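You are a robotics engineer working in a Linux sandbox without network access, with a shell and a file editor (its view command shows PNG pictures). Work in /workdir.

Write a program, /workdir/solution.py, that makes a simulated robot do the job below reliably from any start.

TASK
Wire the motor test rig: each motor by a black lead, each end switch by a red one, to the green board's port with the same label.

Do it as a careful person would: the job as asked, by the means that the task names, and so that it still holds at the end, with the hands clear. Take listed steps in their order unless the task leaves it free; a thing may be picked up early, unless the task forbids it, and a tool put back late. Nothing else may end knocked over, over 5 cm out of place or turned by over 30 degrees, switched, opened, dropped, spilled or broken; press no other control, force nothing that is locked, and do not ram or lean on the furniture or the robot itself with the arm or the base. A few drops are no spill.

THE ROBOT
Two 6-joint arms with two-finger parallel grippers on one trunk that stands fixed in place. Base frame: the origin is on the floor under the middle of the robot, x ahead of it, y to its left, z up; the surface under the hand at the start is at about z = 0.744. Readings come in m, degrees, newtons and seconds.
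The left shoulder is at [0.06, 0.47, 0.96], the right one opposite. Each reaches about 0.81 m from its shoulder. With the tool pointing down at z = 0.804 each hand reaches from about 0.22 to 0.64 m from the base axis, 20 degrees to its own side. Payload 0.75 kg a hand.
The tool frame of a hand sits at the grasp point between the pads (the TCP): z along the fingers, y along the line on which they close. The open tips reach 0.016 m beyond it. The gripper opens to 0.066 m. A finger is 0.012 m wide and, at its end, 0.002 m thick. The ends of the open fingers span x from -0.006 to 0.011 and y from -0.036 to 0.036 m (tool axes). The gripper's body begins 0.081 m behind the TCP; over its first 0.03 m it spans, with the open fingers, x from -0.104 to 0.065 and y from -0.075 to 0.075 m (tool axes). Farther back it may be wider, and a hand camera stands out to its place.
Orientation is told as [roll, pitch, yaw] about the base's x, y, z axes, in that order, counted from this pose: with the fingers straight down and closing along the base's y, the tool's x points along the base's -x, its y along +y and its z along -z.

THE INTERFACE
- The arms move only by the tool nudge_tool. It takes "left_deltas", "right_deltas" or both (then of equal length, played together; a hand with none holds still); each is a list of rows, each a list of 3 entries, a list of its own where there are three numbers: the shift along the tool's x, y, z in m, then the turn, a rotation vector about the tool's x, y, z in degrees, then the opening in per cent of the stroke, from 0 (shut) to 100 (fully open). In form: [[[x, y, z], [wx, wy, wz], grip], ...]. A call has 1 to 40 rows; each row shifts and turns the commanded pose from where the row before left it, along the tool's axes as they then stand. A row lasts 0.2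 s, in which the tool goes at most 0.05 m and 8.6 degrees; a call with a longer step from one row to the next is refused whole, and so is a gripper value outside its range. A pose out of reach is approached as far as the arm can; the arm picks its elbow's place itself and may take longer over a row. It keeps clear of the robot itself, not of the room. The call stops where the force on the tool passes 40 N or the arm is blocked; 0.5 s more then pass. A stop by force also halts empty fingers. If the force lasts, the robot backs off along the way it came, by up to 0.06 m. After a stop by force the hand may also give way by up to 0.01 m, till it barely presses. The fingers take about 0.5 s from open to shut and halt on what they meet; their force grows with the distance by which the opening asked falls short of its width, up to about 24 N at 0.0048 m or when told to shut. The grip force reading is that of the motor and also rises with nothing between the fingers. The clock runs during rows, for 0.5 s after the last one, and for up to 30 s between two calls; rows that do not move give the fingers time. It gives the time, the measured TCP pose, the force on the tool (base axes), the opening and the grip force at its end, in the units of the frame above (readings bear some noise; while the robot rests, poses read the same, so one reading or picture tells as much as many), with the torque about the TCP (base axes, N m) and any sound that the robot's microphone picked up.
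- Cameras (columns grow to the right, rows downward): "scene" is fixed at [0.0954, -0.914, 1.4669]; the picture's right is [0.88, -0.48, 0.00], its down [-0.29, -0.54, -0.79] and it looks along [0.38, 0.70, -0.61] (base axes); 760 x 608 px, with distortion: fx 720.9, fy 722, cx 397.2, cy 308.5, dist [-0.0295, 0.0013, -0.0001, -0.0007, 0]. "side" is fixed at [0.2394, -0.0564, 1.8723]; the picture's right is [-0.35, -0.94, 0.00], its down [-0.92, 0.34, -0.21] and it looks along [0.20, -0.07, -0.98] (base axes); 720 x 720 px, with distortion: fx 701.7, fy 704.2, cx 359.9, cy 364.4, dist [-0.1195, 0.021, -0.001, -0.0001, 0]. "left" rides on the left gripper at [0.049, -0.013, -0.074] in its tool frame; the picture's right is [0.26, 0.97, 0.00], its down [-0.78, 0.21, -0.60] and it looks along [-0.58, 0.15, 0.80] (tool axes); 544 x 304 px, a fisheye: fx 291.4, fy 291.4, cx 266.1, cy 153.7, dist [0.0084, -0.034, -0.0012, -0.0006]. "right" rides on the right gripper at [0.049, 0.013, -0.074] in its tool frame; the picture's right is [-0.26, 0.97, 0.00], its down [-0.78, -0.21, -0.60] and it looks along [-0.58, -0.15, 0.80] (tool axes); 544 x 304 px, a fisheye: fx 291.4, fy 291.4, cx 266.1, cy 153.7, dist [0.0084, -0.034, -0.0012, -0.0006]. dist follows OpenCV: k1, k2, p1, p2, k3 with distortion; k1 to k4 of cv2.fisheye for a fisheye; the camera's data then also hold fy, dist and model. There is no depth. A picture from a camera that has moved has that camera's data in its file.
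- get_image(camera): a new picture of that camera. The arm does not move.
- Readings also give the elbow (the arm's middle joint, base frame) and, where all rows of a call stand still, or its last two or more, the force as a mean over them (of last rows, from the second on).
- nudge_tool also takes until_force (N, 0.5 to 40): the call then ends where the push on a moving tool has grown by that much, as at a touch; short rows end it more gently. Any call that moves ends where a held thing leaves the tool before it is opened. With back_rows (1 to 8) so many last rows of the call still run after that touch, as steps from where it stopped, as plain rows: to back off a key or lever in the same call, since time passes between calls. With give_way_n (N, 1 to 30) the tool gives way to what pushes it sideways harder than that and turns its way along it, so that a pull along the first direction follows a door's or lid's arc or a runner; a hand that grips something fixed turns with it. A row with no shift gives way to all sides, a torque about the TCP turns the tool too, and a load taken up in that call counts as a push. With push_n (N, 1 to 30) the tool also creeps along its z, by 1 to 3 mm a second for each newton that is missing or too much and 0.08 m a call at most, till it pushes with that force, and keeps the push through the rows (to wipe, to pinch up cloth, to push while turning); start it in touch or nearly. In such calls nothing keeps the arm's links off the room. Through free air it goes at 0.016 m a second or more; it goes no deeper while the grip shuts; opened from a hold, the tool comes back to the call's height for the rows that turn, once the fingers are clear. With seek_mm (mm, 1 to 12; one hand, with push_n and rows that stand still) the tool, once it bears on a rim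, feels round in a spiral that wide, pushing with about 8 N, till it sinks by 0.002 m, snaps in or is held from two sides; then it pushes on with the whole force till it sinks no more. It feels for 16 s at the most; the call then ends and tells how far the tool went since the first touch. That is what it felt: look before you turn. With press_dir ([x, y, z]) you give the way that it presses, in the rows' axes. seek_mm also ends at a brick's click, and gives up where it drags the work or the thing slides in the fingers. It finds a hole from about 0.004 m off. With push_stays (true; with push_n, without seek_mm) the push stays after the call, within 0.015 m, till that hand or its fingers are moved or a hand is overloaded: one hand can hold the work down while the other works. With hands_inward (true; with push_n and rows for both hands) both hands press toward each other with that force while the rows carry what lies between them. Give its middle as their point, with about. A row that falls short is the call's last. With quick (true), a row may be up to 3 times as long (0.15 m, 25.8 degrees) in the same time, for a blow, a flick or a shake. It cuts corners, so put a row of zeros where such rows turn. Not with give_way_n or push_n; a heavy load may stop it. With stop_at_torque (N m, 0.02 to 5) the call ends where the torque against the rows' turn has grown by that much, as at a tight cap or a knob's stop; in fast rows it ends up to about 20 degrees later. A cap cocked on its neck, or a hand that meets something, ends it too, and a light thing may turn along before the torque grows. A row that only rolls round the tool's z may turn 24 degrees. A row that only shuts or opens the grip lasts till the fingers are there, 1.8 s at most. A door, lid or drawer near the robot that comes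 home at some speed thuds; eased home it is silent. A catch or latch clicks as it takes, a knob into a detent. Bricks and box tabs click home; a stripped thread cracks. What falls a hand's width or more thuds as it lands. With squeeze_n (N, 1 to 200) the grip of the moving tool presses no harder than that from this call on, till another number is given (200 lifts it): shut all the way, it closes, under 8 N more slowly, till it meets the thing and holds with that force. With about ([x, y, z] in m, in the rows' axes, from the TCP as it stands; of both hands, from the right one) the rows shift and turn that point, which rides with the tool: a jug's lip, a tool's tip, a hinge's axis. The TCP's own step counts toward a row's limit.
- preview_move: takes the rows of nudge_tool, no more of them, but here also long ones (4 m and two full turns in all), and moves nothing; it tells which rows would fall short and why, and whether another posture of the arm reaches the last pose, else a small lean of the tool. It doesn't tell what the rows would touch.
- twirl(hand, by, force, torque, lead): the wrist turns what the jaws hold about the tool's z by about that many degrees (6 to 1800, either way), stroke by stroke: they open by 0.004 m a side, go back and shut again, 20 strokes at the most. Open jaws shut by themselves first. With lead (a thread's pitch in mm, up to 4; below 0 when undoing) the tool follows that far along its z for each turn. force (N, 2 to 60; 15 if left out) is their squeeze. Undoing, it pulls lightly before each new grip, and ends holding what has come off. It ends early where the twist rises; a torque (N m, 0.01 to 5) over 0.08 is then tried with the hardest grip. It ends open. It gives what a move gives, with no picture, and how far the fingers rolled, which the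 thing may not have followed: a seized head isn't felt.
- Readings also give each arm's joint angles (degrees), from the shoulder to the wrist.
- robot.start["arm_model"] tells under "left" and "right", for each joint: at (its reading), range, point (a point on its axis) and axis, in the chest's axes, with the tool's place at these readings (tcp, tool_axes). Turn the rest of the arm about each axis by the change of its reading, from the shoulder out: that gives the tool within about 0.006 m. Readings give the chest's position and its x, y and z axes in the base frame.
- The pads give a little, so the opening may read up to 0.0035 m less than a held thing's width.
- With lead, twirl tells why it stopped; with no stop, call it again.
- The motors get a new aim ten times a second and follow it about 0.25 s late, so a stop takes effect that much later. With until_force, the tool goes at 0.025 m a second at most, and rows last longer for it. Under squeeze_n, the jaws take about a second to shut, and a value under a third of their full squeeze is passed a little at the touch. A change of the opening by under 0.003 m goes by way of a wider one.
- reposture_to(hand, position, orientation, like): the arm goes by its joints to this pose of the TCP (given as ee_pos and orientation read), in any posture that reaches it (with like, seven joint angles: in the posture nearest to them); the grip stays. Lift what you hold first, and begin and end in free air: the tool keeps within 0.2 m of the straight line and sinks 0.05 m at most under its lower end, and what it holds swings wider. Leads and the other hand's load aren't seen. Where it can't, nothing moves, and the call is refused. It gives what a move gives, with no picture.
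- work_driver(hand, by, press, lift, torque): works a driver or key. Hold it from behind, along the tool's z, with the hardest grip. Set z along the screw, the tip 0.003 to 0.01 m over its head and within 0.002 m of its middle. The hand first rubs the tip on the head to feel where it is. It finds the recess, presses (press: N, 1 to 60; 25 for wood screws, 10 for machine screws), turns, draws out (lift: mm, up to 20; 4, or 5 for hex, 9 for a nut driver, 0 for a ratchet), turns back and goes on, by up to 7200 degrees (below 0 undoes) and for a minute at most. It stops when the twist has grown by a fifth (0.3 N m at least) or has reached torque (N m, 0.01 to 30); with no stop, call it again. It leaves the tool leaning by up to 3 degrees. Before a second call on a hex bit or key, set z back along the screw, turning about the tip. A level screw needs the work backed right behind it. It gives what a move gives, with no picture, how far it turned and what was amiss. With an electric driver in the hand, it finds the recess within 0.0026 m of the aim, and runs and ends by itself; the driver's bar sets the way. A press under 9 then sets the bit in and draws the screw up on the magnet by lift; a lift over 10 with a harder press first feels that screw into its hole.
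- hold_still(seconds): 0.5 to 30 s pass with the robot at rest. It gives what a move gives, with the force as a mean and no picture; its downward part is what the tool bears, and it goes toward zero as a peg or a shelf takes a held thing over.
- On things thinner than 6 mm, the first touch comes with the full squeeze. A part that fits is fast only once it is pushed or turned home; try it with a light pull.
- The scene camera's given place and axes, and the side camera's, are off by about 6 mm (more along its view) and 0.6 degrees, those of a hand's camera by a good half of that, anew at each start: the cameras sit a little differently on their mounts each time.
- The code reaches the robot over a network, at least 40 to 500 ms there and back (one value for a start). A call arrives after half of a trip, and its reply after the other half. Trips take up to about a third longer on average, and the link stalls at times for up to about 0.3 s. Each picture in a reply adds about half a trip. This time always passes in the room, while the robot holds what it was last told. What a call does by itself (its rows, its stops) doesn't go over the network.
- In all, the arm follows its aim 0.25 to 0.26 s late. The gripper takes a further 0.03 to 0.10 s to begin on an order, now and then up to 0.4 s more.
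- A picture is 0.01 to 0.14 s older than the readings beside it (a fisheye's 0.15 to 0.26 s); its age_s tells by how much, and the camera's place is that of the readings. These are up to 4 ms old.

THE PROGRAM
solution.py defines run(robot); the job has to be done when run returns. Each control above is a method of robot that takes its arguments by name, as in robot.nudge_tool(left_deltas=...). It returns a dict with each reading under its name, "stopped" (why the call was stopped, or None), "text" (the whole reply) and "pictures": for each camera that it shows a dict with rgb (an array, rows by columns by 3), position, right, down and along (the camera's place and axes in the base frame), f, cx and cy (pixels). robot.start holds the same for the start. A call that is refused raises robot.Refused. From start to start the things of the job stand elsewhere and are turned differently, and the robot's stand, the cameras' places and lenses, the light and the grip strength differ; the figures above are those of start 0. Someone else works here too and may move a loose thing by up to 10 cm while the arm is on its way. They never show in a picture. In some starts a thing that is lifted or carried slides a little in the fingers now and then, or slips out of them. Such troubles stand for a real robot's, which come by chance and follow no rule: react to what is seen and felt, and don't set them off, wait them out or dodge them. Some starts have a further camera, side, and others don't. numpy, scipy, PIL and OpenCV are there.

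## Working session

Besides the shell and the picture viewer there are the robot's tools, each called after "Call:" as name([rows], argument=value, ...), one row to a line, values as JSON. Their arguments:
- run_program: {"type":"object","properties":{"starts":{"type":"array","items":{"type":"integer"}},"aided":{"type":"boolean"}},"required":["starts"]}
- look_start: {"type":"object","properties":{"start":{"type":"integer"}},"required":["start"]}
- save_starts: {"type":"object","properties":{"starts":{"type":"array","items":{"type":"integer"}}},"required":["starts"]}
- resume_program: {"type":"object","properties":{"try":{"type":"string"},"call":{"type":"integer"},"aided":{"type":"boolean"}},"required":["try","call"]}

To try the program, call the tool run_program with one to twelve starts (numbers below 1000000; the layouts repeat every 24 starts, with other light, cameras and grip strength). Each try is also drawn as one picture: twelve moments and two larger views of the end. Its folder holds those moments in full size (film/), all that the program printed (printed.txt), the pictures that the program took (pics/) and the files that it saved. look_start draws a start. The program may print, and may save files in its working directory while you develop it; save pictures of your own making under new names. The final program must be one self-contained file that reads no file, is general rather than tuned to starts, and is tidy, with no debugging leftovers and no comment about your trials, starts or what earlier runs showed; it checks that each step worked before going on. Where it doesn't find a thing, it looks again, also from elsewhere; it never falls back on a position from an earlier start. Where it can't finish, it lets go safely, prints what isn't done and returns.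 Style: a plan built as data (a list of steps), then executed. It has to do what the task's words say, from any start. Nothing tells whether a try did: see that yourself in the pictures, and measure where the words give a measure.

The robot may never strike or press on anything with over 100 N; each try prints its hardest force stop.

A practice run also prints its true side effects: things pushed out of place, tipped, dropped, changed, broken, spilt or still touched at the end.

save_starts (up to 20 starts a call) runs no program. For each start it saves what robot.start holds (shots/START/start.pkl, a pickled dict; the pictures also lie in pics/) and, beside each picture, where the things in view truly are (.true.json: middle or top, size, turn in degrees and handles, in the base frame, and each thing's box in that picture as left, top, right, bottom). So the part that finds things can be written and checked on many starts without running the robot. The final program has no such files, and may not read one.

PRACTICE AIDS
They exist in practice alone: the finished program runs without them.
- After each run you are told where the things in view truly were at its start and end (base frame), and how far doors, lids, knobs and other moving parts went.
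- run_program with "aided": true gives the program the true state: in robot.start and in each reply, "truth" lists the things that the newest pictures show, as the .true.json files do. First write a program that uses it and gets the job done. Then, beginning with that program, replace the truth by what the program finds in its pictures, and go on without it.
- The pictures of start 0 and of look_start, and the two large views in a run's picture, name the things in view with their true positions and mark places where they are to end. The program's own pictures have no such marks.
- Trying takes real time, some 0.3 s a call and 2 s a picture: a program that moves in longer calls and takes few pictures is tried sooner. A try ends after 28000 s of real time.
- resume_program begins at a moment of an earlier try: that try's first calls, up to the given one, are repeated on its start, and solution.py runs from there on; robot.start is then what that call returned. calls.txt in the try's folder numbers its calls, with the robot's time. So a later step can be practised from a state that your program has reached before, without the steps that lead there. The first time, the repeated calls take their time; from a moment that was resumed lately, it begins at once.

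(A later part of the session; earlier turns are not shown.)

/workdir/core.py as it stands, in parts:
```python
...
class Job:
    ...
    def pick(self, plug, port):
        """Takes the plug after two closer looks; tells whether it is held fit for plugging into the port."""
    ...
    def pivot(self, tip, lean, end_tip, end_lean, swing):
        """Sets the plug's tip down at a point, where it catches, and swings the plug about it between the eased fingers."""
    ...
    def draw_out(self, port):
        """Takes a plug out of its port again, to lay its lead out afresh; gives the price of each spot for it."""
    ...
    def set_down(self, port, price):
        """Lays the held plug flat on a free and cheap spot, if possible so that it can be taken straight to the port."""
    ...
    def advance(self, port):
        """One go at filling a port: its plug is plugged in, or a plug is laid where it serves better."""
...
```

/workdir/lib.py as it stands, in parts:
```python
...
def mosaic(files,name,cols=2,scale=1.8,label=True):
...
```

```bash
cd /workdir; cat > stats.py <<'EOF'
import re,sys,glob
for d in sys.argv[1:]:
  for f in sorted(glob.glob(f'runs/{d}*/log.txt')):
    L=open(f).read().split('\n'); print('==',f)
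    cur=''
    def pl(s):
        m=re.search(r'(\w+)\[(.*?)\]h(-?\d+)',s); v=[float(x) for x in m[2].split()]; return f'{m[1]}{v[0]:.0f},{v[1]:.0f}'+(f',z{v[2]:.0f}' if v[2]>8 else '')+f'h{m[3]}'
    for l in L:
        if l.startswith('> ') and 'advance(' in l:
            if cur: print(cur)
            m=re.search(r'#(\d+) advance\((\d+)',l); cur=f'#{m[1]} P{m[2]}:'
        elif l.startswith('   survey'):
            m=re.search(r'(s\d+) views (\d+) plugs (\d+) mated (\d+)',l); cur+=f' {m[1]} v{m[2]} n{m[3]}/{m[4]}'
        elif l.startswith('< choose'):
            cur+=' ch '+pl(l)+('' if l.endswith('None)') else ' top')
        elif l.startswith('> ') and 'pick(' in l:
            cur+=' pick '+pl(l)+('>'+l.split(',')[-1].split(')')[0]).replace('None','mv')
        elif l.startswith('   grasp'): cur+=' '+l.split()[1][0].upper()+l.split()[2][5:]
        elif l.startswith('   held#'):
            m=re.search(r'b(-?\d+) pinch\[(.*?)\] sc (\S+)',l); v=[float(x) for x in m[2].split()]; cur+=f' {m[1]}/{-v[1]:.0f}/{m[3][2:]}'
        elif l.startswith('> ') and 'pivot(' in l: cur+=' PV'+l.split('],')[1].split(',')[0]
        elif l.startswith('> ') and 'set_down(' in l: cur+=' DOWN'
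        elif l.startswith('> ') and 'draw_out(' in l: cur+=' DRAW'
        elif l.startswith('   filled'): cur+=' CHECK'+l.split('filled')[1].replace(' ','')
        elif l.startswith('  !'):
            m=re.search(r'#(\d+) \S+ heard=(.*) stopped=(.*)',l); w=re.search(r'\[(.*)\]',m[3])
            cur+=' '+(m[2].upper()+'#'+m[1] if m[2] not in('None','snap') else 'snap' if m[2]=='snap' else 'MISS' if w else 'STOP#'+m[1]+':'+m[3][:40])+(str([round(float(x)*1000) for x in w[1].split(',')]).replace(' ','') if w else '')
        elif 'TROUBLE' in l and ('advance' in l): cur+=' !'+l.split('TROUBLE')[1]
    print(cur)
EOF
python3 stats.py 024
```

```text
== runs/024_start0/log.txt
#30 P5: s047 v8 n12/12 ch r163,-266h-109 top pick B211,-60h94>mv R90 DOWN
#70 P5: s087 v8 n12/12 ch r163,-266h-110 pick r163,-266h-110>5 R61 63/18/78 58/17/53 PV42 snap[0,1,-5]
#121 P4: s138 v8 n11/10 ch r125,432h90 top pick B85,378h102>mv L90 DOWN
#153 P4: s170 v8 n11/10 ch r125,432h90 pick r116,116h-87>mv R90 DOWN
#186 P4: s203 v8 n11/8 ch r139,182h96 pick r139,182h96>4 R61 61/15/79 60/15/45 54/14/45 PV42 58/14/51 PV42 61/14/50 59/14/57 PV42 61/13/45 63/13/49 PV42 60/12/49 63/12/46 DOWN ! the plug doesn't snap into the port
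#287 P4: s304 v8 n11/10 ch r124,233h101 pick r182,-82h-82>mv R90 DOWN
#319 P4: s336 v8 n11/8 ch r133,183h107 top pick r162,56h-94>mv ! the fingers hold no plug
#354 P4: s386 v15 n10/8 ch r133,184h109 pick r133,184h109>4 R61 60/16/71 61/16/47 54/15/47 PV42 56/14/54 PV42 snap[0,1,-4]
#430 P11: s447 v8 n10/8 pick r196,-146h-95>11 R61 63/19/77 65/19/42 55/18/45 PV42 MISS[-13,-2,-21] 61/14/57 PV40 MISS[-3,-4,-5] 59/11/45 58/11/44 PV40 MISS[-3,1,-5] 50/9/35 50/10/35 PV36 MISS[-12,-7,-6] 17/11/44 30/-2/47 DOWN ! the plug doesn't snap into the port
#523 P11: s540 v8 n10/8 pick r172,-168h-94>11 R61 62/15/73 59/15/43 77/8/43 PV42 snap[0,0,-4]
#568 P10: s585 v8 n8/6 pick r282,49h47>10 R55 55/21/77 55/21/38 64/21/39 PV42 snap[0,2,-4]
#616 P7: s648 v15 n8/8 ch B183,405h83 pick B183,405h83>7 L61 62/18/80 63/18/56 PV42 snap[0,2,-6]
#681 P2: s698 v8 n6/4 pick B162,7h-80>2 R61 61/14/77 61/14/62 PV38 60/13/60 PV40 59/12/59 PV40 59/12/49 63/12/53 PV38 49/9/40 59/11/49 DOWN ! the plug doesn't snap into the port
== runs/024_start1/log.txt
#30 P5: s047 v8 n12/12 ch r154,-258h-112 pick r154,-258h-112>5 R61 62/18/77 59/17/57 PV42 snap[0,1,-5]
#81 P4: s098 v8 n11/10 ch r205,283h79 top pick B163,265h87>mv L-123 DOWN
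#119 P4: s136 v8 n11/10 ch r204,283h79 pick r96,-14h-109>mv R-70 DOWN
#153 P4: s170 v8 n11/10 ch r172,156h92 pick r172,156h92>4 R61 61/15/79 57/15/48 58/15/48 PV42 snap[0,0,-5]
#203 P11: s220 v8 n10/6 pick r150,-161h-106>11 R61 61/17/80 61/17/67 PV20 23/15/67 PV22 snap[1,-1,-4]
#264 P10: s281 v8 n9/8 pick r284,67h46>10 R58 56/17/81 57/16/45 58/16/45 PV42 snap[0,0,-4]
#309 P7: s326 v8 n8/8 ch B267,320h116 pick B267,320h116>7 L-125 DOWN
#344 P7: s362 v8 n8/8 ch B167,266h106 pick B167,266h106>7 R62 63/17/81 62/17/44 56/17/42 PV42 snap[0,1,-5]
#394 P2: s411 v8 n7/6 pick B132,-15h-87>2 R61 64/21/80 63/21/64 PV42 MISS[9,2,-14] 44/18/41 16/12/47 PV42 44/15/43 44/15/44 PV42 54/15/44 59/15/46 DOWN ! the plug sits badly in the fingers
#476 P2: s493 v8 n7/6 pick B164,-18h-64>2 R61 62/16/78 61/15/62 PV42 60/14/53 PV42 MISS[-6,-2,-8] 49/11/44 58/12/47 PV42 MISS[2,2,-6] 33/9/39 28/0/46 DOWN ! the plug sits badly in the fingers
#556 P2: s573 v8 n7/6 pick B210,29h-38>2 R83 80/20/79 82/20/60 DOWN ! the plug lies too flat in the fingers
#592 P2: s609 v8 n7/6 pick B243,75h-53>2 R90 DOWN
#628 P2: s645 v8 n7/6 pick B233,64h-41>2 R-90 DOWN
#663 P2: s680 v8 n7/6 DRAW POP#691 L35 DOWN CHECK[4,5,10,11]
#712 P7: s729 v8 n8/8 ch Be208,439,z10h35 pick B184,111h-113>mv R-124 DOWN
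#750 P7: s767 v8 n8/8 ch B167,167h36 top pick B156,63h-109>mv R90 DOWN
#789 P7: s806 v8 n8/8 ch B130,138h166 pick B130,138h166>7 R64 69/17/81 73/18/45 61/16/48 PV42 58/14/61 PV42 snap[-1,0,-4]
#856 P2: s873 v8 n7/6 pick B147,-8h-78>2 ! the fingers hold no plug
== runs/024_start17/log.txt
#30 P5: s047 v8 n12/12 ch r120,14h-97 top pick B108,85h-111>mv R90 DOWN
#67 P5: s084 v8 n12/12 ch r119,14h-97 pick r119,14h-97>5 R61 61/16/76 58/15/53 PV42 snap[0,0,-4]
#116 P4: s133 v8 n11/10 ch r268,46h70 top pick B75,-160,z15h145>mv R90 DOWN
#151 P4: s168 v8 n11/10 ch r268,46h71 top pick B181,21h103>mv R90 DOWN
#184 P4: s201 v8 n11/10 ch r268,46h72 pick r268,46h72>4 R61 60/16/83 58/16/51 PV42 snap[0,1,-4]
#231 P11: s248 v8 n10/8 pick r137,-160h-79>11 R61 60/17/80 62/17/73 PV16 33/15/70 PV34 snap[0,-1,-4]
#289 P10: s306 v8 n9/8 pick r142,194h89>10 R61 59/15/76 57/15/40 35/12/42 PV42 snap[-1,0,-4]
#335 P7: s352 v8 n8/8 ch B203,278h84 pick B203,278h84>7 R57 55/15/78 59/15/43 32/13/43 PV42 snap[-1,1,-5]
#380 P2: s397 v8 n7/6 pick B142,-8h-85>2 R61 59/15/81 59/15/62 PV38 snap[0,0,-4]
#428 P8: s445 v8 n6/6 ch Be221,-264,z10h48 pick Be221,-264,z10h48>8 R-90 DOWN
#460 P8: s477 v8 n6/6 ch Be173,-230,z10h6 pick Be173,-230,z10h6>8 R-90 DOWN
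#492 P8: s509 v8 n6/6 ch B251,-543h-87 pick B202,-199h104>mv R126 DOWN
#527 P8: s544 v8 n6/6 ch B242,-426h-93 pick B242,-426h-93>8 R61 67/17/77 64/17/67 PV22 21/17/54 PV20 snap[2,0,-3]
#588 P1: s605 v8 n5/4 pick B216,-56h61>1 R61 62/17/81 64/17/64 PV40 snap[0,0,-4]
#633 P6: s665 v15 n2/2 ch B286,278h90 pick B286,278h90>6 ! the plug can't be reached
#670 P6: s702 v15 n2/2 ch B289,-71h-90 pick B289,-71h-90>6 R-123 DOWN
#720 P6: s752 v15 n2/2 ch B282,243h59 pick B282,243h59>6 R58 57/15/82 58/16/42 58/15/42 PV42 snap[0,1,-5]
#789 P0: s806 v8 n1/0 pick B182,83h-70>0 R61 61/15/77 61/15/56 PV40 snap[1,-1,-5]
#837 P9: s869 v15 n0/0 ! no lead can be taken
#869 P9: s901 v15 n0/0 ! no lead can be taken
#901 P9: s933 v15 n0/0 ! no lead can be taken
== runs/024_start22/log.txt
#31 P5: s048 v8 n12/12 ch r130,67h-89 pick r124,386h90>mv L90 DOWN
#61 P5: s078 v8 n12/12 ch r126,84h-91 pick r126,84h-91>5 R-110 DOWN
#93 P5: s110 v8 n12/12 ch r147,-195h-94 top pick r155,-124h47>mv R90 DOWN
#131 P5: s148 v8 n12/8 ch r184,-246h-23 pick r143,27h88>mv R70 DOWN
#167 P5: s184 v8 n12/12 ch r185,-157h-65 pick r185,-157h-65>5 R61 59/17/73 64/16/48 64/16/48 PV42 snap[0,0,-4]
#216 P4: s233 v8 n11/10 ch r222,-157h-17 top pick B191,-57h87>mv R90 DOWN
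#257 P4: s289 v15 n10/6 ch r114,-396h-75 pick r114,-396h-75>4 R90 DOWN
#311 P4: s343 v15 n11/8 ch r224,-213h128 top pick r120,-429h149>mv R90 DOWN
#365 P4: s382 v8 n11/8 ch r228,-214h137 top pick B128,-467h-124>mv R90 DOWN
#403 P4: s420 v8 n11/8 ch r224,-211h128 top pick B128,-494h-116>mv R90 DOWN
#444 P4: s461 v8 n11/8 ch r185,-485h-121 top pick r185,-485h-121>4 R90 DOWN
#479 P4: s511 v15 n11/8 ch r118,-449h143 top pick r118,-449h143>4 R90 DOWN
#534 P4: s551 v8 n11/6 ch r123,-462h148 top pick r123,-462h148>4 R90 DOWN
#570 P4: s587 v8 n11/8 ch r227,-242h117 top pick r227,-242h117>4 R90 DOWN
#605 P4: s622 v8 n11/8 ch r188,-168h91 top pick r188,-168h91>4 R64 65/17/73 61/16/42 59/16/42 PV42 61/15/65 PV42 snap[0,1,-4]
#677 P11: s709 v15 n10/8 pick r96,-182h-141>11 ! the fingers hold no plug
#718 P11: s750 v15 n10/8 pick r98,-182h-151>11 R90 DOWN
#765 P11: s782 v8 n10/8 pick r149,-187h-132>11 R67 DOWN
#797 P11: s814 v8 n9/6 pick r150,-192h-121>11 R61 DOWN
#831 P11: s848 v8 n10/6 pick r91,-162h-119>11 R61 DOWN
#865 P11: s882 v8 n10/8 DRAW POP#891 R36 DOWN CHECK[5]
#912 P4: s929 v8 n11/10 ch r168,144h122 top pick r168,144h122>4 L-106 DOWN
#950 P4: s967 v8 n11/10 ch r126,181h111 top pick r126,-118h-105>mv R-90 DOWN
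#986 P4: s1018 v15 n10/8 ch r144,80h144 pick r144,80h144>4 L-123 DOWN
#1039 P4: s1057 v8 n11/10 ch r126,182h109 top pick r126,182h109>4 R63 62/19/79 61/18/48 61/18/47 PV42 snap[0,0,-4]
#1090 P11: s1107 v8 n10/8 pick r136,100h161>11 L-123 DOWN
== runs/024_start4/log.txt
#22 P5: s039 v8 n12/12 ch r107,-424h-94 pick r130,-105h88>mv R70 DOWN
#59 P5: s076 v8 n12/12 ch r106,-407h-86 pick r229,-128h40>mv R-70 DOWN
#95 P5: s112 v8 n12/12 ch r154,105h-81 top pick B94,116h-103>mv L84 DOWN
#135 P5: s152 v8 n12/12 ch r154,105h-84 top pick B205,116h-44>mv L-91 DOWN
#179 P5: s196 v8 n12/12 ch r154,105h-82 pick r154,105h-82>5 L61 61/17/77 57/17/46 57/17/46 PV42 snap[0,0,-5]
#223 P4: s240 v8 n11/10 ch r269,-31h71 top pick B232,-76h102>mv R-90 DOWN
#259 P4: s276 v8 n11/10 ch r261,-78h104 pick r261,-78h104>4 R65 DOWN
#297 P4: s314 v8 n11/10 ch r255,-72h66 top pick B223,-158h65>mv R84 DOWN
#332 P4: s349 v8 n11/10 ch r248,-157h110 pick r248,-157h110>4 R-90 DOWN
#371 P4: s388 v8 n11/10 ch r150,-175h113 top pick B222,-308h61>mv R90 DOWN
#405 P4: s437 v15 n11/10 ch r180,-318h52 top pick B124,-426h96>mv ! the fingers hold no plug
#451 P4: s468 v8 n11/8 ch r214,-332h54 top pick r214,-332h54>4 R67 67/17/73 67/17/46 65/17/46 PV42 61/15/61 PV42 60/15/60 PV42 59/14/47 62/14/53 PV42 60/14/54 DOWN ! the plug doesn't snap into the port
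#550 P4: s567 v8 n11/8 ch r103,-183h-41 top pick r103,-183h-41>4 R-110 DOWN
#584 P4: s601 v8 n11/8 ch r186,-251h12 top pick r186,-251h12>4 R90 DOWN
#627 P4: s644 v8 n11/8 ch r133,24h5 pick r133,24h5>4 L65 DOWN
#659 P4: s691 v15 n11/8 ch r141,30h-10 top pick r141,30h-10>4 L64 DOWN
#709 P4: s726 v8 n11/6 ch r121,209h93 top pick r121,209h93>4 L64 63/16/74 60/15/46 60/15/47 PV42 MISS[-12,9,-12] 60/14/57 PV42 snap[0,-1,-4]
#773 P11: s805 v15 n10/6 pick r172,-201h-77>11 R68 69/17/77 65/16/46 63/16/47 PV42 54/14/39 59/14/44 PV38 19/16/35 43/11/35 PV20 6/12/49 5/10/49 PV10 6/11/49 6/11/50 DOWN ! the plug doesn't snap into the port
#880 P11: s897 v8 n10/8 pick r164,38h42>11 L92 DOWN
#913 P11: s930 v8 n10/6 pick r207,-166h-47>11 R61 61/15/69 58/14/42 59/15/43 PV40 snap[-1,1,-4]
#962 P10: s979 v8 n9/8 pick r202,-18h2>10 ! the plug can't be reached
== runs/024_start7/log.txt
#22 P5: s039 v8 n12/12 ch r125,95h-92 pick r130,414h90>mv L90 DOWN
#54 P5: s071 v8 n12/12 ch r122,117h-94 pick r122,117h-94>5 L70 DOWN
#90 P5: s107 v8 n12/12 ch r127,142h-112 pick r127,142h-112>5 L90 DOWN
#124 P5: s141 v8 n12/12 ch r126,142h-114 pick r126,142h-114>5 L90 DOWN
#158 P5: s175 v8 n12/12 ch r126,140h-114 pick r126,140h-114>5 L90 DOWN
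#191 P5: s208 v8 n12/12 ch r126,141h-118 pick r126,141h-118>5 L90 DOWN
#226 P5: s243 v8 n12/12 ch r126,140h-119 pick r126,140h-119>5 L90 DOWN
#260 P5: s277 v8 n12/12 ch r125,139h-121 pick r125,139h-121>5 L90 DOWN
#294 P5: s311 v8 n12/10 ch r95,-252h-92 pick r95,68h89>mv R69 DOWN
#332 P5: s349 v8 n12/10 ch r126,137h-121 pick r126,137h-121>5 L90 DOWN
#374 P5: s391 v8 n12/12 ch r126,-16h-73 pick r126,-16h-73>5 R63 63/18/75 62/18/44 52/16/46 PV42 MISS[-3,-7,-5] 60/17/63 PV42 snap[0,1,-4]
#442 P4: s459 v8 n11/10 ch r207,44h68 pick r88,-249h-91>mv R-90 DOWN
#477 P4: s494 v8 n11/10 ch r179,-29h92 pick r179,-29h92>4 R90 DOWN
#513 P4: s530 v8 n11/10 ch r123,-17h119 pick r123,-17h119>4 R61 59/16/69 60/16/43 58/16/43 PV42 56/16/58 PV42 snap[-1,1,-4]
#576 P11: s593 v8 n10/8 pick r174,-142h-61>11 R66 66/17/79 74/18/35 79/18/37 PV42 MISS[-10,-12,-14] 62/15/43 62/15/51 PV42 MISS[-15,9,-16] 52/13/43 63/15/50 PV40 MISS[-15,-3,-16] 52/12/42 63/14/45 PV40 MISS[-14,-7,-12] 60/12/46 57/12/45 DOWN ! the plug doesn't snap into the port
#672 P11: s689 v8 n10/8 pick r148,-201h-79>11 R61 63/17/74 66/18/33 78/9/34 PV42 snap[0,-1,-5]
#718 P10: s735 v8 n9/8 pick r163,194h69>10 ! the fingers hold no plug
#747 P10: s764 v8 n6/2 pick r163,194h70>10 ! the fingers hold no plug
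#777 P10: s794 v8 n9/8 pick r163,194h71>10 STOP#800:row 5 (left hand): the force on the tool ! stopped in row 5 (left hand): the force on the tool passed its limit at 48 N (the readings are from after the stop); the commanded pose is now the measured one
```

```bash
cd /workdir; awk '/#186 advance/,/#287 advance/' runs/024_start0/log.txt | cut -c1-200 | sed -n '36,150p'
```

```text
    #212 nud r 4  [0.4667, -0.0136, 0.7604] [1.7, 31.8, -81.2] F [0.6, -1.5, 2.8] op 0.0267 q [36.2, 47.5, 100.0] t 504.1
     err [-1.4  1.3  0.4] goal [139.2 177.7   3.2]
    #213 nud r 4  [0.466, -0.0129, 0.7604] [1.7, 32.1, -81.0] F [0.6, -1.1, 3.3] op 0.012 q [36.6, 47.5, 99.5] t 505.8
    #214 nud r 5  [0.4619, -0.0165, 0.7861] [-0.1, 31.2, -81.9] F [3.1, 1.5, -0.9] op 0.012 q [34.4, 51.2, 102.9] t 507.5
   grasp right swing61 tw0 roll1 op 0.012
< pick True
> #214 plug_in(4) 
    #215 look r 45 0.79 s0 [ 0.1 -0.1  0.2] pinch [133.4 174.3  28.7]
   held#215 b61 pinch[ -2.2 -15.4] sc 0.79  (guess b61 [ -0.4 -13.4])
    #216 nud r 19  [0.3464, -0.133, 0.8927] [1.6, -8.0, -0.4] F [2.2, 2.9, -1.4] op 0.012 q [-6.3, 57.4, 55.4] t 512.6
    #217 nud r 20  [0.3281, -0.1338, 0.8416] [1.5, -40.6, -1.3] F [0.3, -0.1, 1.2] op 0.012 q [-62.8, 42.0, 117.2] t 517.3
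    #218 look r 170 0.85 s1 [-0.3  0.1 -0.6] pinch [12.6 50.7 88.5]
   held#218 b60 pinch[ -1.6 -15. ] sc 0.45  (guess b61 [ -2.2 -15.4])
   held#218 b54 pinch[ -3.3 -14.3] sc 0.45  (guess b61 [ -2.2 -15.4])
> #218 pivot([41.1 50.  25.6],42,[41.1 50.  22.6],36,36) 
    #219 nud r 6  [0.3598, -0.1348, 0.8089] [1.1, -40.8, -1.4] F [-1.6, -0.9, 1.6] op 0.0119 q [-68.8, 38.6, 120.8] t 520.1
     err [0.3 0.6 1. ] goal [42.5 50.2 53.8]
    #220 nud r 3  [0.3681, -0.1341, 0.8069] [1.5, -40.6, -1.8] F [-0.9, -1.8, 1.0] op 0.0119 q [-68.9, 37.8, 120.1] t 521.3
     err [0.5 1.4 0.9] goal [50.5 50.2 51.8]
    #221 look r 103 0.64 s1 [-0.4  0.3 -0.6] pinch [52.4 50.2 53.9]
    #222 nud r 3  [0.367, -0.1345, 0.8049] [0.8, -40.7, -1.3] F [0.4, -1.1, 0.6] op 0.0119 q [-69.1, 38.1, 120.2] t 523.0
     err [-0.4  0.8  0. ] goal [50.5 50.2 50.8]
    #223 nud r 4  [0.3671, -0.1344, 0.802] [0.9, -40.5, -1.0] F [-1.2, 0.2, 2.0] op 0.0119 q [-69.6, 37.6, 120.5] t 524.5
    #224 nud r 3  [0.367, -0.1346, 0.8015] [0.9, -40.7, -0.8] F [-2.0, 0.5, 1.4] op 0.0119 q [-70.1, 37.6, 121.0] t 525.8
    #225 nud r 3  [0.3671, -0.1346, 0.8007] [0.6, -40.8, -0.5] F [-2.4, -1.5, 2.6] op 0.0119 q [-70.4, 37.6, 121.0] t 527.1
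     err [-0.4  0.8  0.3] goal [50.5 50.2 46.3]
    #226 nud r 2 {'squeeze_n': 5} [0.3672, -0.1346, 0.8004] [0.6, -40.7, -0.5] F [-2.9, -0.2, 3.2] op 0.0127 q [-70.4, 37.5, 121.0] t 528.2
    #227 nud r 6  [0.3629, -0.1342, 0.8015] [0.9, -34.5, -0.9] F [0.6, -1.6, -1.8] op 0.0127 q [-57.9, 35.2, 108.5] t 530.0
    #228 nud r 4  [0.3634, -0.1339, 0.801] [0.9, -35.0, -0.7] F [1.1, -0.4, 4.8] op 0.0127 q [-59.0, 35.3, 109.4] t 531.5
    #229 nud r 4  [0.3633, -0.1339, 0.8011] [0.6, -35.1, -0.3] F [4.2, 2.5, 3.7] op 0.0127 q [-59.2, 35.3, 109.3] t 533.0
     err [3.  0.7 2. ] goal [42.1 50.2 44. ]
    #230 nud r 3 {'squeeze_n': 200} [0.3631, -0.1339, 0.8012] [0.6, -35.1, -0.1] F [3.0, 1.5, 3.7] op 0.0118 q [-59.3, 35.3, 109.3] t 534.2
    #231 nud r 5 {'push_n': 14, 'seek_mm': 4} [0.3623, -0.1356, 0.8003] [0.2, -35.4, -0.6] F [-0.4, -4.8, 8.4] op 0.0118 q [-59.6, 36.0, 110.2] t 551.7
    #232 nud r 6  [0.3587, -0.1373, 0.8187] [-1.2, -33.9, 0.7] F [1.3, -0.2, -1.4] op 0.0118 q [-53.3, 38.1, 102.3] t 553.6
    #233 rep r 0  [0.3583, -0.1368, 0.8188] [-1.0, -33.8, 0.6] F [-0.5, -0.8, 0.0] op 0.0118 q [-53.0, 38.0, 102.3] t 554.5
    #234 look r 143 0.80 s1 [-0.5 -0.3 -0.4] pinch [41.8 46.5 64.8]
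   held#234 b58 pinch[ -4.  -13.9] sc 0.51  (guess b36 [ -1.  -14.1])
> #234 pivot([41.1 50.  25.6],42,[41.1 50.  22.6],36,36) 
    #235 nud r 4  [0.3572, -0.139, 0.8024] [0.0, -40.1, -1.1] F [0.6, 0.2, 1.3] op 0.0118 q [-68.2, 38.7, 120.6] t 556.6
     err [-2.3 -3.7 -4.2] goal [42.7 50.  52.4]
    #236 nud r 3  [0.3688, -0.1366, 0.8033] [1.3, -40.4, -2.3] F [-1.2, -1.5, 1.0] op 0.0118 q [-68.8, 37.9, 120.5] t 557.9
     err [ 1.2 -1.  -1.2] goal [50.7 50.  50.4]
    #237 look r 105 0.65 s1 [-0.4  0.1 -0.4] pinch [53.  47.6 50.3]
    #238 nud r 3  [0.368, -0.1357, 0.8039] [1.1, -40.6, -2.0] F [0.3, -0.8, 1.3] op 0.0118 q [-68.9, 38.1, 120.5] t 559.6
     err [ 0.5 -0.1  0.5] goal [50.7 50.  49.4]
    #239 nud r 4  [0.3685, -0.1355, 0.7995] [1.3, -40.6, -1.8] F [0.9, 0.2, 3.2] op 0.0118 q [-70.1, 37.5, 121.7] t 561.0
     err [1.  0.2 0.5] goal [50.7 50.  44.9]
    #240 nud r 2 {'squeeze_n': 5} [0.3685, -0.1355, 0.7994] [1.3, -40.7, -1.8] F [-0.4, 0.6, 3.6] op 0.0124 q [-70.3, 37.5, 121.8] t 562.1
    #241 nud r 6  [0.3647, -0.1357, 0.8003] [1.6, -34.7, -2.1] F [0.6, 0.1, 1.3] op 0.0124 q [-58.7, 34.9, 110.0] t 564.0
    #242 nud r 4  [0.3645, -0.1348, 0.8003] [1.9, -34.8, -2.2] F [1.1, 0.0, 4.0] op 0.0124 q [-59.1, 34.8, 110.6] t 565.5
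    #243 nud r 4  [0.3644, -0.1346, 0.8002] [1.5, -35.0, -1.5] F [2.5, -0.2, 6.7] op 0.0124 q [-59.5, 34.8, 110.4] t 567.0
     err [2.2 0.3 2.5] goal [44.1 50.  42.7]
    #244 nud r 3 {'squeeze_n': 200} [0.3641, -0.1347, 0.8003] [1.3, -35.1, -1.3] F [2.4, 1.1, 6.3] op 0.0119 q [-59.6, 35.0, 110.4] t 568.2
    #245 nud r 5 {'push_n': 14, 'seek_mm': 4} [0.3583, -0.1388, 0.7957] [0.6, -34.6, 0.6] F [1.0, 4.6, 3.3] op 0.0119 q [-60.7, 33.9, 110.6] t 585.1
    #246 nud r 6  [0.3585, -0.1484, 0.8191] [-1.0, -33.6, 0.6] F [-0.2, 0.4, -2.6] op 0.0119 q [-54.0, 36.7, 102.7] t 587.0
    #247 rep r 0  [0.3581, -0.1481, 0.8189] [-0.8, -33.4, 0.4] F [-0.6, -0.4, 0.2] op 0.0119 q [-53.7, 36.6, 102.7] t 587.9
    #248 look r 145 0.83 s1 [-0.5 -0.1 -0.4] pinch [41.1 35.  64.7]
   held#248 b61 pinch[ -4.1 -13.7] sc 0.50  (guess b36 [ -3.  -12.8])
   held#248 b59 pinch[ -3.7 -13.5] sc 0.57  (guess b36 [ -3.  -12.8])
> #248 pivot([41.1 50.  25.6],42,[41.1 50.  22.6],36,36) 
    #249 nud r 4  [0.3556, -0.1395, 0.7986] [0.7, -39.9, -1.8] F [1.1, -0.8, 0.0] op 0.0119 q [-68.8, 38.1, 122.1] t 590.2
     err [-4.1 -4.1 -7.4] goal [42.9 50.1 51.9]
    #250 nud r 4  [0.3665, -0.1344, 0.8043] [2.1, -40.5, -2.3] F [0.3, -0.8, -0.2] op 0.0119 q [-69.7, 37.4, 121.5] t 591.7
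     err [-1.3  1.4  0.3] goal [50.9 50.1 49.9]
    #251 look r 102 0.62 s0 [ 0.  -0.  -0.2] pinch [50.7 49.9 51.1]
    #252 nud r 3  [0.3661, -0.1351, 0.8021] [2.2, -40.4, -2.8] F [-0.8, -1.0, 2.6] op 0.0119 q [-69.7, 37.5, 122.1] t 593.4
    #253 nud r 3  [0.3671, -0.1355, 0.8019] [2.3, -40.4, -3.0] F [-0.2, 1.5, -0.9] op 0.0119 q [-69.7, 37.3, 122.1] t 594.7
     err [-0.6  0.2 -1.1] goal [50.9 50.1 48.9]
    #254 nud r 4  [0.367, -0.1342, 0.7996] [2.9, -40.4, -3.2] F [-0.3, -0.4, 0.6] op 0.0119 q [-70.6, 36.9, 123.2] t 596.2
    #255 nud r 3  [0.3672, -0.1357, 0.7987] [2.4, -40.5, -3.0] F [0.1, -0.5, 1.4] op 0.0119 q [-70.6, 37.1, 123.2] t 597.5
     err [-0.5  0.1  0.2] goal [50.9 50.1 44.4]
    #256 nud r 2 {'squeeze_n': 5} [0.3676, -0.1358, 0.7985] [2.2, -40.8, -2.9] F [0.9, -0.3, 2.9] op 0.0126 q [-71.1, 37.4, 123.6] t 599.0
    #257 nud r 5  [0.3654, -0.1369, 0.7994] [2.5, -35.0, -2.7] F [1.4, -0.1, 0.1] op 0.0126 q [-60.3, 34.2, 112.0] t 600.7
    #258 nud r 5  [0.364, -0.1361, 0.7991] [2.2, -34.8, -2.5] F [0.8, -1.5, 6.5] op 0.0126 q [-59.9, 34.4, 111.5] t 602.4
    #259 nud r 4  [0.3637, -0.1358, 0.7991] [2.1, -34.9, -2.2] F [1.7, -0.6, 4.3] op 0.0126 q [-59.9, 34.4, 111.4] t 603.9
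     err [ 1.8 -0.8  1.8] goal [43.7 50.1 42.2]
    #260 nud r 3 {'squeeze_n': 200} [0.363, -0.1356, 0.799] [1.9, -35.1, -1.4] F [2.8, 0.8, 6.4] op 0.0119 q [-60.6, 34.2, 111.6] t 605.1
    #261 nud r 5 {'push_n': 14, 'seek_mm': 4} [0.361, -0.1331, 0.7943] [1.5, -33.9, -0.8] F [-3.3, -1.6, 9.2] op 0.0119 q [-58.5, 33.8, 109.3] t 622.4
    #262 nud r 6  [0.3599, -0.137, 0.8172] [0.8, -32.8, -0.4] F [0.5, 1.1, -1.6] op 0.0119 q [-52.3, 35.9, 101.8] t 624.3
    #263 rep r 0  [0.359, -0.1375, 0.8169] [0.7, -32.6, -0.6] F [-0.3, -1.0, -0.3] op 0.0119 q [-51.8, 36.0, 101.5] t 625.2
    #264 look r 143 0.78 s1 [-0.4  0.1 -0.4] pinch [41.9 45.6 62.3]
   held#264 b61 pinch[ -4. -13.] sc 0.45  (guess b36 [ -2.6 -12.3])
   held#264 b63 pinch[ -3.7 -13.2] sc 0.49  (guess b36 [ -2.6 -12.3])
> #264 pivot([41.1 50.  25.6],42,[41.1 50.  22.6],36,36) 
    #265 nud r 5  [0.3577, -0.1363, 0.8018] [2.2, -40.5, -2.8] F [0.2, -0.2, 1.7] op 0.0119 q [-70.1, 37.8, 123.6] t 627.8
     err [-2.7 -0.5 -3.2] goal [43.6 50.  50.9]
    #266 nud r 3  [0.3656, -0.1343, 0.8025] [2.6, -40.3, -3.3] F [-2.1, -2.0, 1.5] op 0.0119 q [-69.6, 37.3, 122.4] t 629.1
     err [-2.9  1.5 -0.5] goal [51.6 50.  48.9]
    #267 look r 108 0.64 s0 [-0.2  0.  -0.3] pinch [50.  50.1 49.2]
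    #268 nud r 3  [0.3672, -0.1357, 0.8014] [2.7, -40.2, -3.6] F [-0.5, -1.0, 1.4] op 0.0119 q [-69.5, 37.2, 122.4] t 630.8
    #269 nud r 3  [0.3683, -0.1349, 0.8026] [3.0, -40.6, -3.7] F [0.9, 0.4, 0.7] op 0.0119 q [-70.4, 37.2, 123.1] t 632.1
     err [-0.1  1.   0.7] goal [51.6 50.  47.9]
    #270 nud r 4  [0.3683, -0.134, 0.7975] [3.5, -40.6, -4.1] F [0.7, -0.5, 2.6] op 0.0119 q [-71.6, 36.7, 124.8] t 633.5
    #271 nud r 3  [0.3685, -0.1367, 0.7977] [2.9, -40.7, -4.3] F [-0.1, 0.7, 0.8] op 0.0119 q [-71.0, 37.4, 124.5] t 634.8
     err [ 0.2 -0.9  0.3] goal [51.6 50.  43.4]
    #272 nud r 2 {'squeeze_n': 5} [0.3685, -0.1367, 0.7977] [3.0, -40.7, -4.3] F [0.6, 0.3, 1.0] op 0.0125 q [-71.0, 37.4, 124.5] t 635.9
    #273 nud r 6  [0.3632, -0.1368, 0.7971] [3.3, -34.7, -3.0] F [-1.1, -2.4, 2.0] op 0.0126 q [-61.2, 33.2, 113.3] t 637.9
    #274 nud r 3  [0.361, -0.1368, 0.7951] [2.8, -34.4, -2.8] F [-1.4, -2.0, 0.9] op 0.0125 q [-60.6, 33.5, 112.9] t 639.2
    #275 nud r 4  [0.3614, -0.1335, 0.7961] [3.4, -34.2, -2.9] F [-0.3, 0.5, -1.4] op 0.0125 q [-60.0, 33.2, 112.3] t 640.6
     err [-0.9  1.7 -0.7] goal [43.9 50.1 41.5]
    #276 nud r 3 {'squeeze_n': 200} [0.3623, -0.133, 0.7971] [3.5, -34.6, -3.0] F [-0.7, 0.3, -1.0] op 0.0119 q [-60.6, 33.2, 112.9] t 641.9
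    #277 nud r 5 {'push_n': 14, 'seek_mm': 4} [0.3616, -0.1347, 0.7935] [4.4, -35.7, -3.5] F [6.4, 1.3, 8.6] op 0.0119 q [-65.0, 32.7, 117.9] t 659.6
    #278 nud r 6  [0.3559, -0.1405, 0.8108] [2.4, -33.7, -2.8] F [0.1, 0.3, -1.9] op 0.0119 q [-56.3, 34.8, 108.5] t 661.4
    #279 rep r 0  [0.3549, -0.1406, 0.8105] [2.4, -33.5, -2.9] F [-0.6, -1.1, -0.1] op 0.0119 q [-55.9, 34.9, 108.3] t 662.3
    #280 look r 155 0.78 s1 [-0.5 -0.1 -0.3] pinch [38.2 43.  55.8]
   held#280 b60 pinch[ -3.  -12.1] sc 0.49  (guess b36 [ -2.8 -11.6])
   held#280 b63 pinch[ -4.3 -12.4] sc 0.46  (guess b36 [ -2.8 -11.6])
    #281 nud r 21  [0.3425, -0.1325, 0.8983] [1.8, -8.7, 0.5] F [-2.4, -1.7, 0.0] op 0.0119 q [-6.8, 57.2, 55.4] t 668.1
< #281 plug_in TROUBLE the plug doesn't snap into the port
> #281 set_down(4,price) 
    #282 nud r 1  [0.3426, -0.1322, 0.8982] [1.7, -8.5, 0.4] F [-3.2, -2.4, -0.4] op 0.0119 q [-6.7, 57.6, 55.4] t 669.1
    #283 nud r 19  [0.4548, -0.0033, 0.8695] [1.6, 31.6, -80.0] F [-2.6, -3.2, 1.0] op 0.0119 q [30.5, 58.1, 109.2] t 673.8
    #284 nud r 7  [0.4543, 0.0369, 0.7739] [1.4, 31.6, -80.6] F [-3.7, -3.8, 1.2] op 0.0119 q [31.4, 52.7, 110.0] t 676.0
    #285 nud r 4  [0.4519, 0.0401, 0.7609] [0.8, 31.9, -81.3] F [-1.8, -3.9, 2.9] op 0.0119 q [32.1, 51.8, 109.9] t 677.4
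     err [-1.2 -1.1 -0.5] goal [125.  233.6   4.3]
```

```bash
cd /workdir; python3 -c "
from lib import *
d='runs/024_start0/'
mosaic([d+f for f in ['d215.jpg','d218.jpg','d234.jpg','d248.jpg']],'a',2,0.9)
mosaic([d+f for f in ['p221.png','p237.png','p251.png','p267.png']],'b',2,1.8)"
```

```text
(no output)
```

View /workdir/v/a.png

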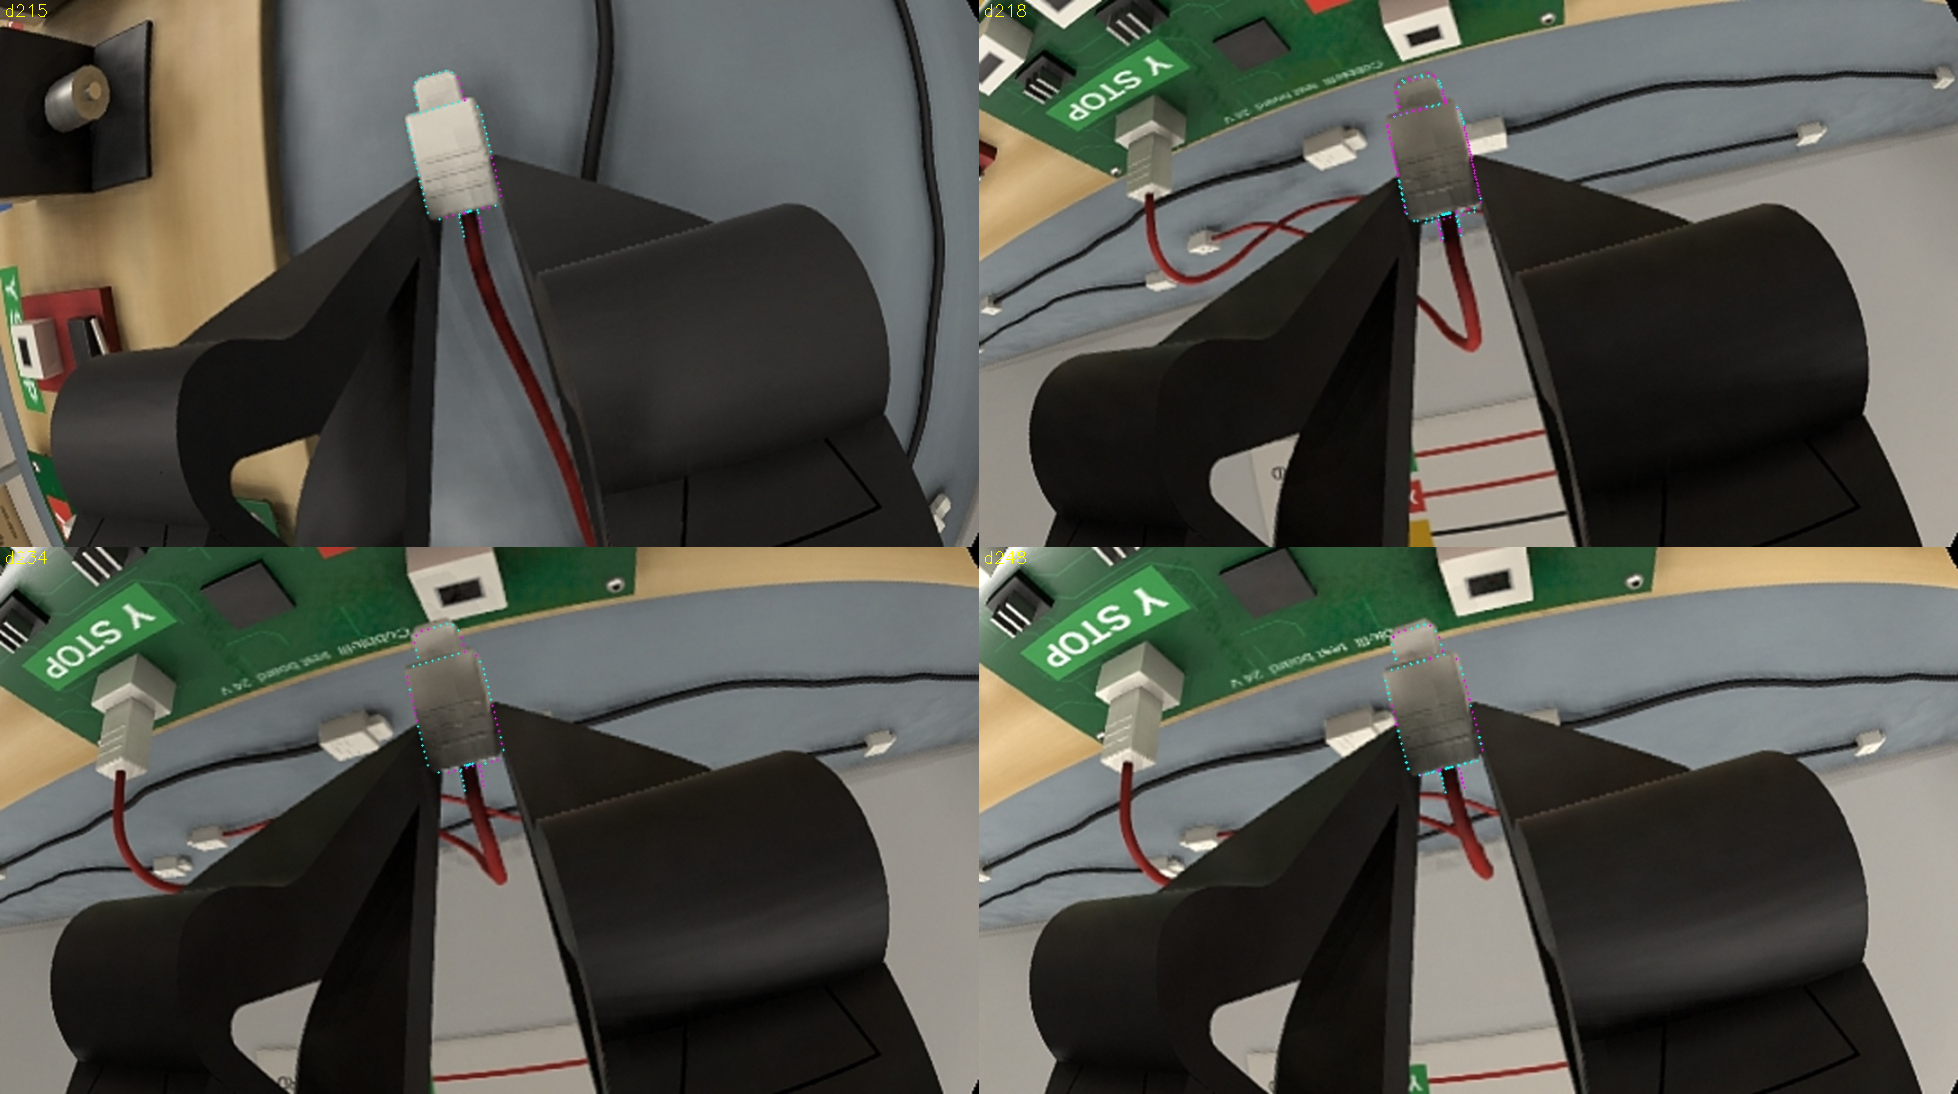

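View /workdir/v/b.png

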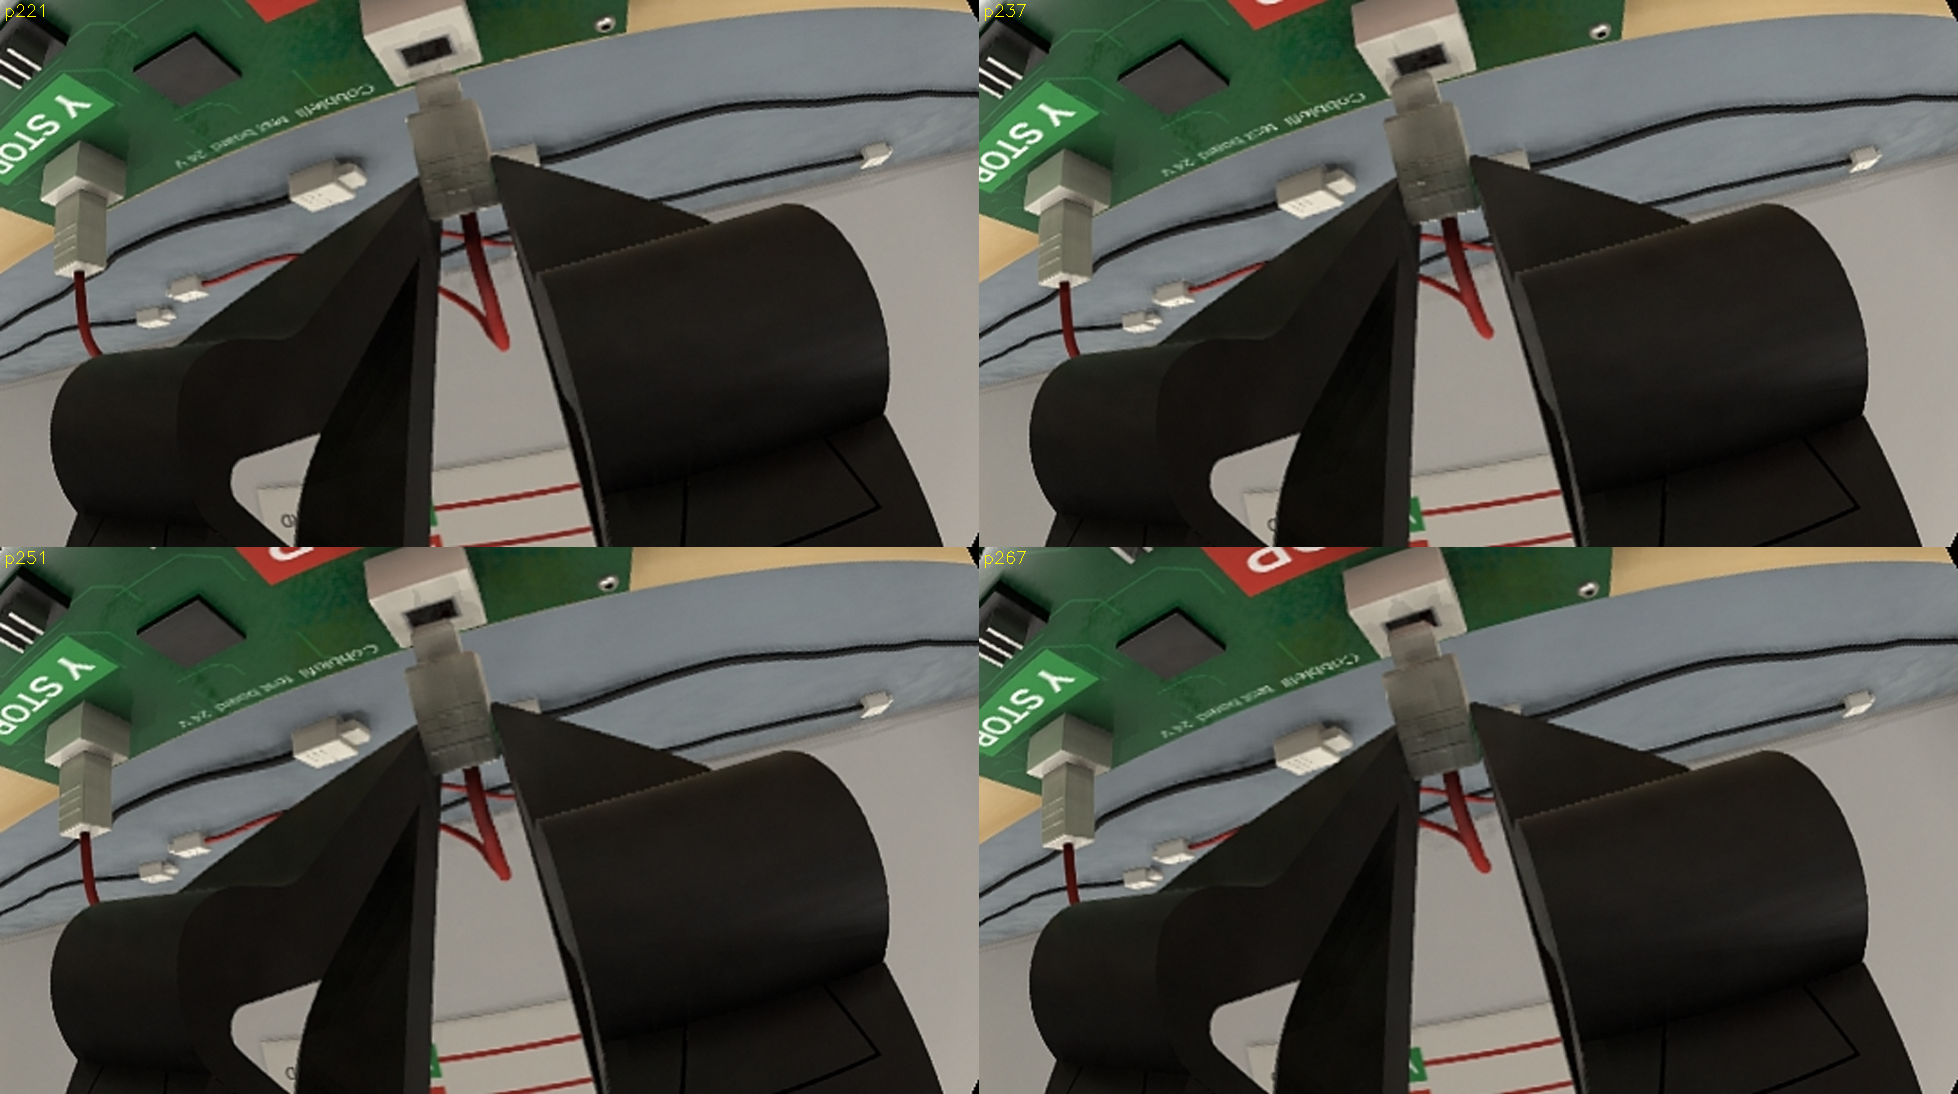

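```bash
cd /workdir; python3 -c "
from lib import *
d='runs/024_start7/'
mosaic([d+f's{n:03d}.jpg' for n in [39,71,107,277,311,349,391,459,494,530,593,689,735,794]],'a',2,0.85)"
```

```text
(no output)
```

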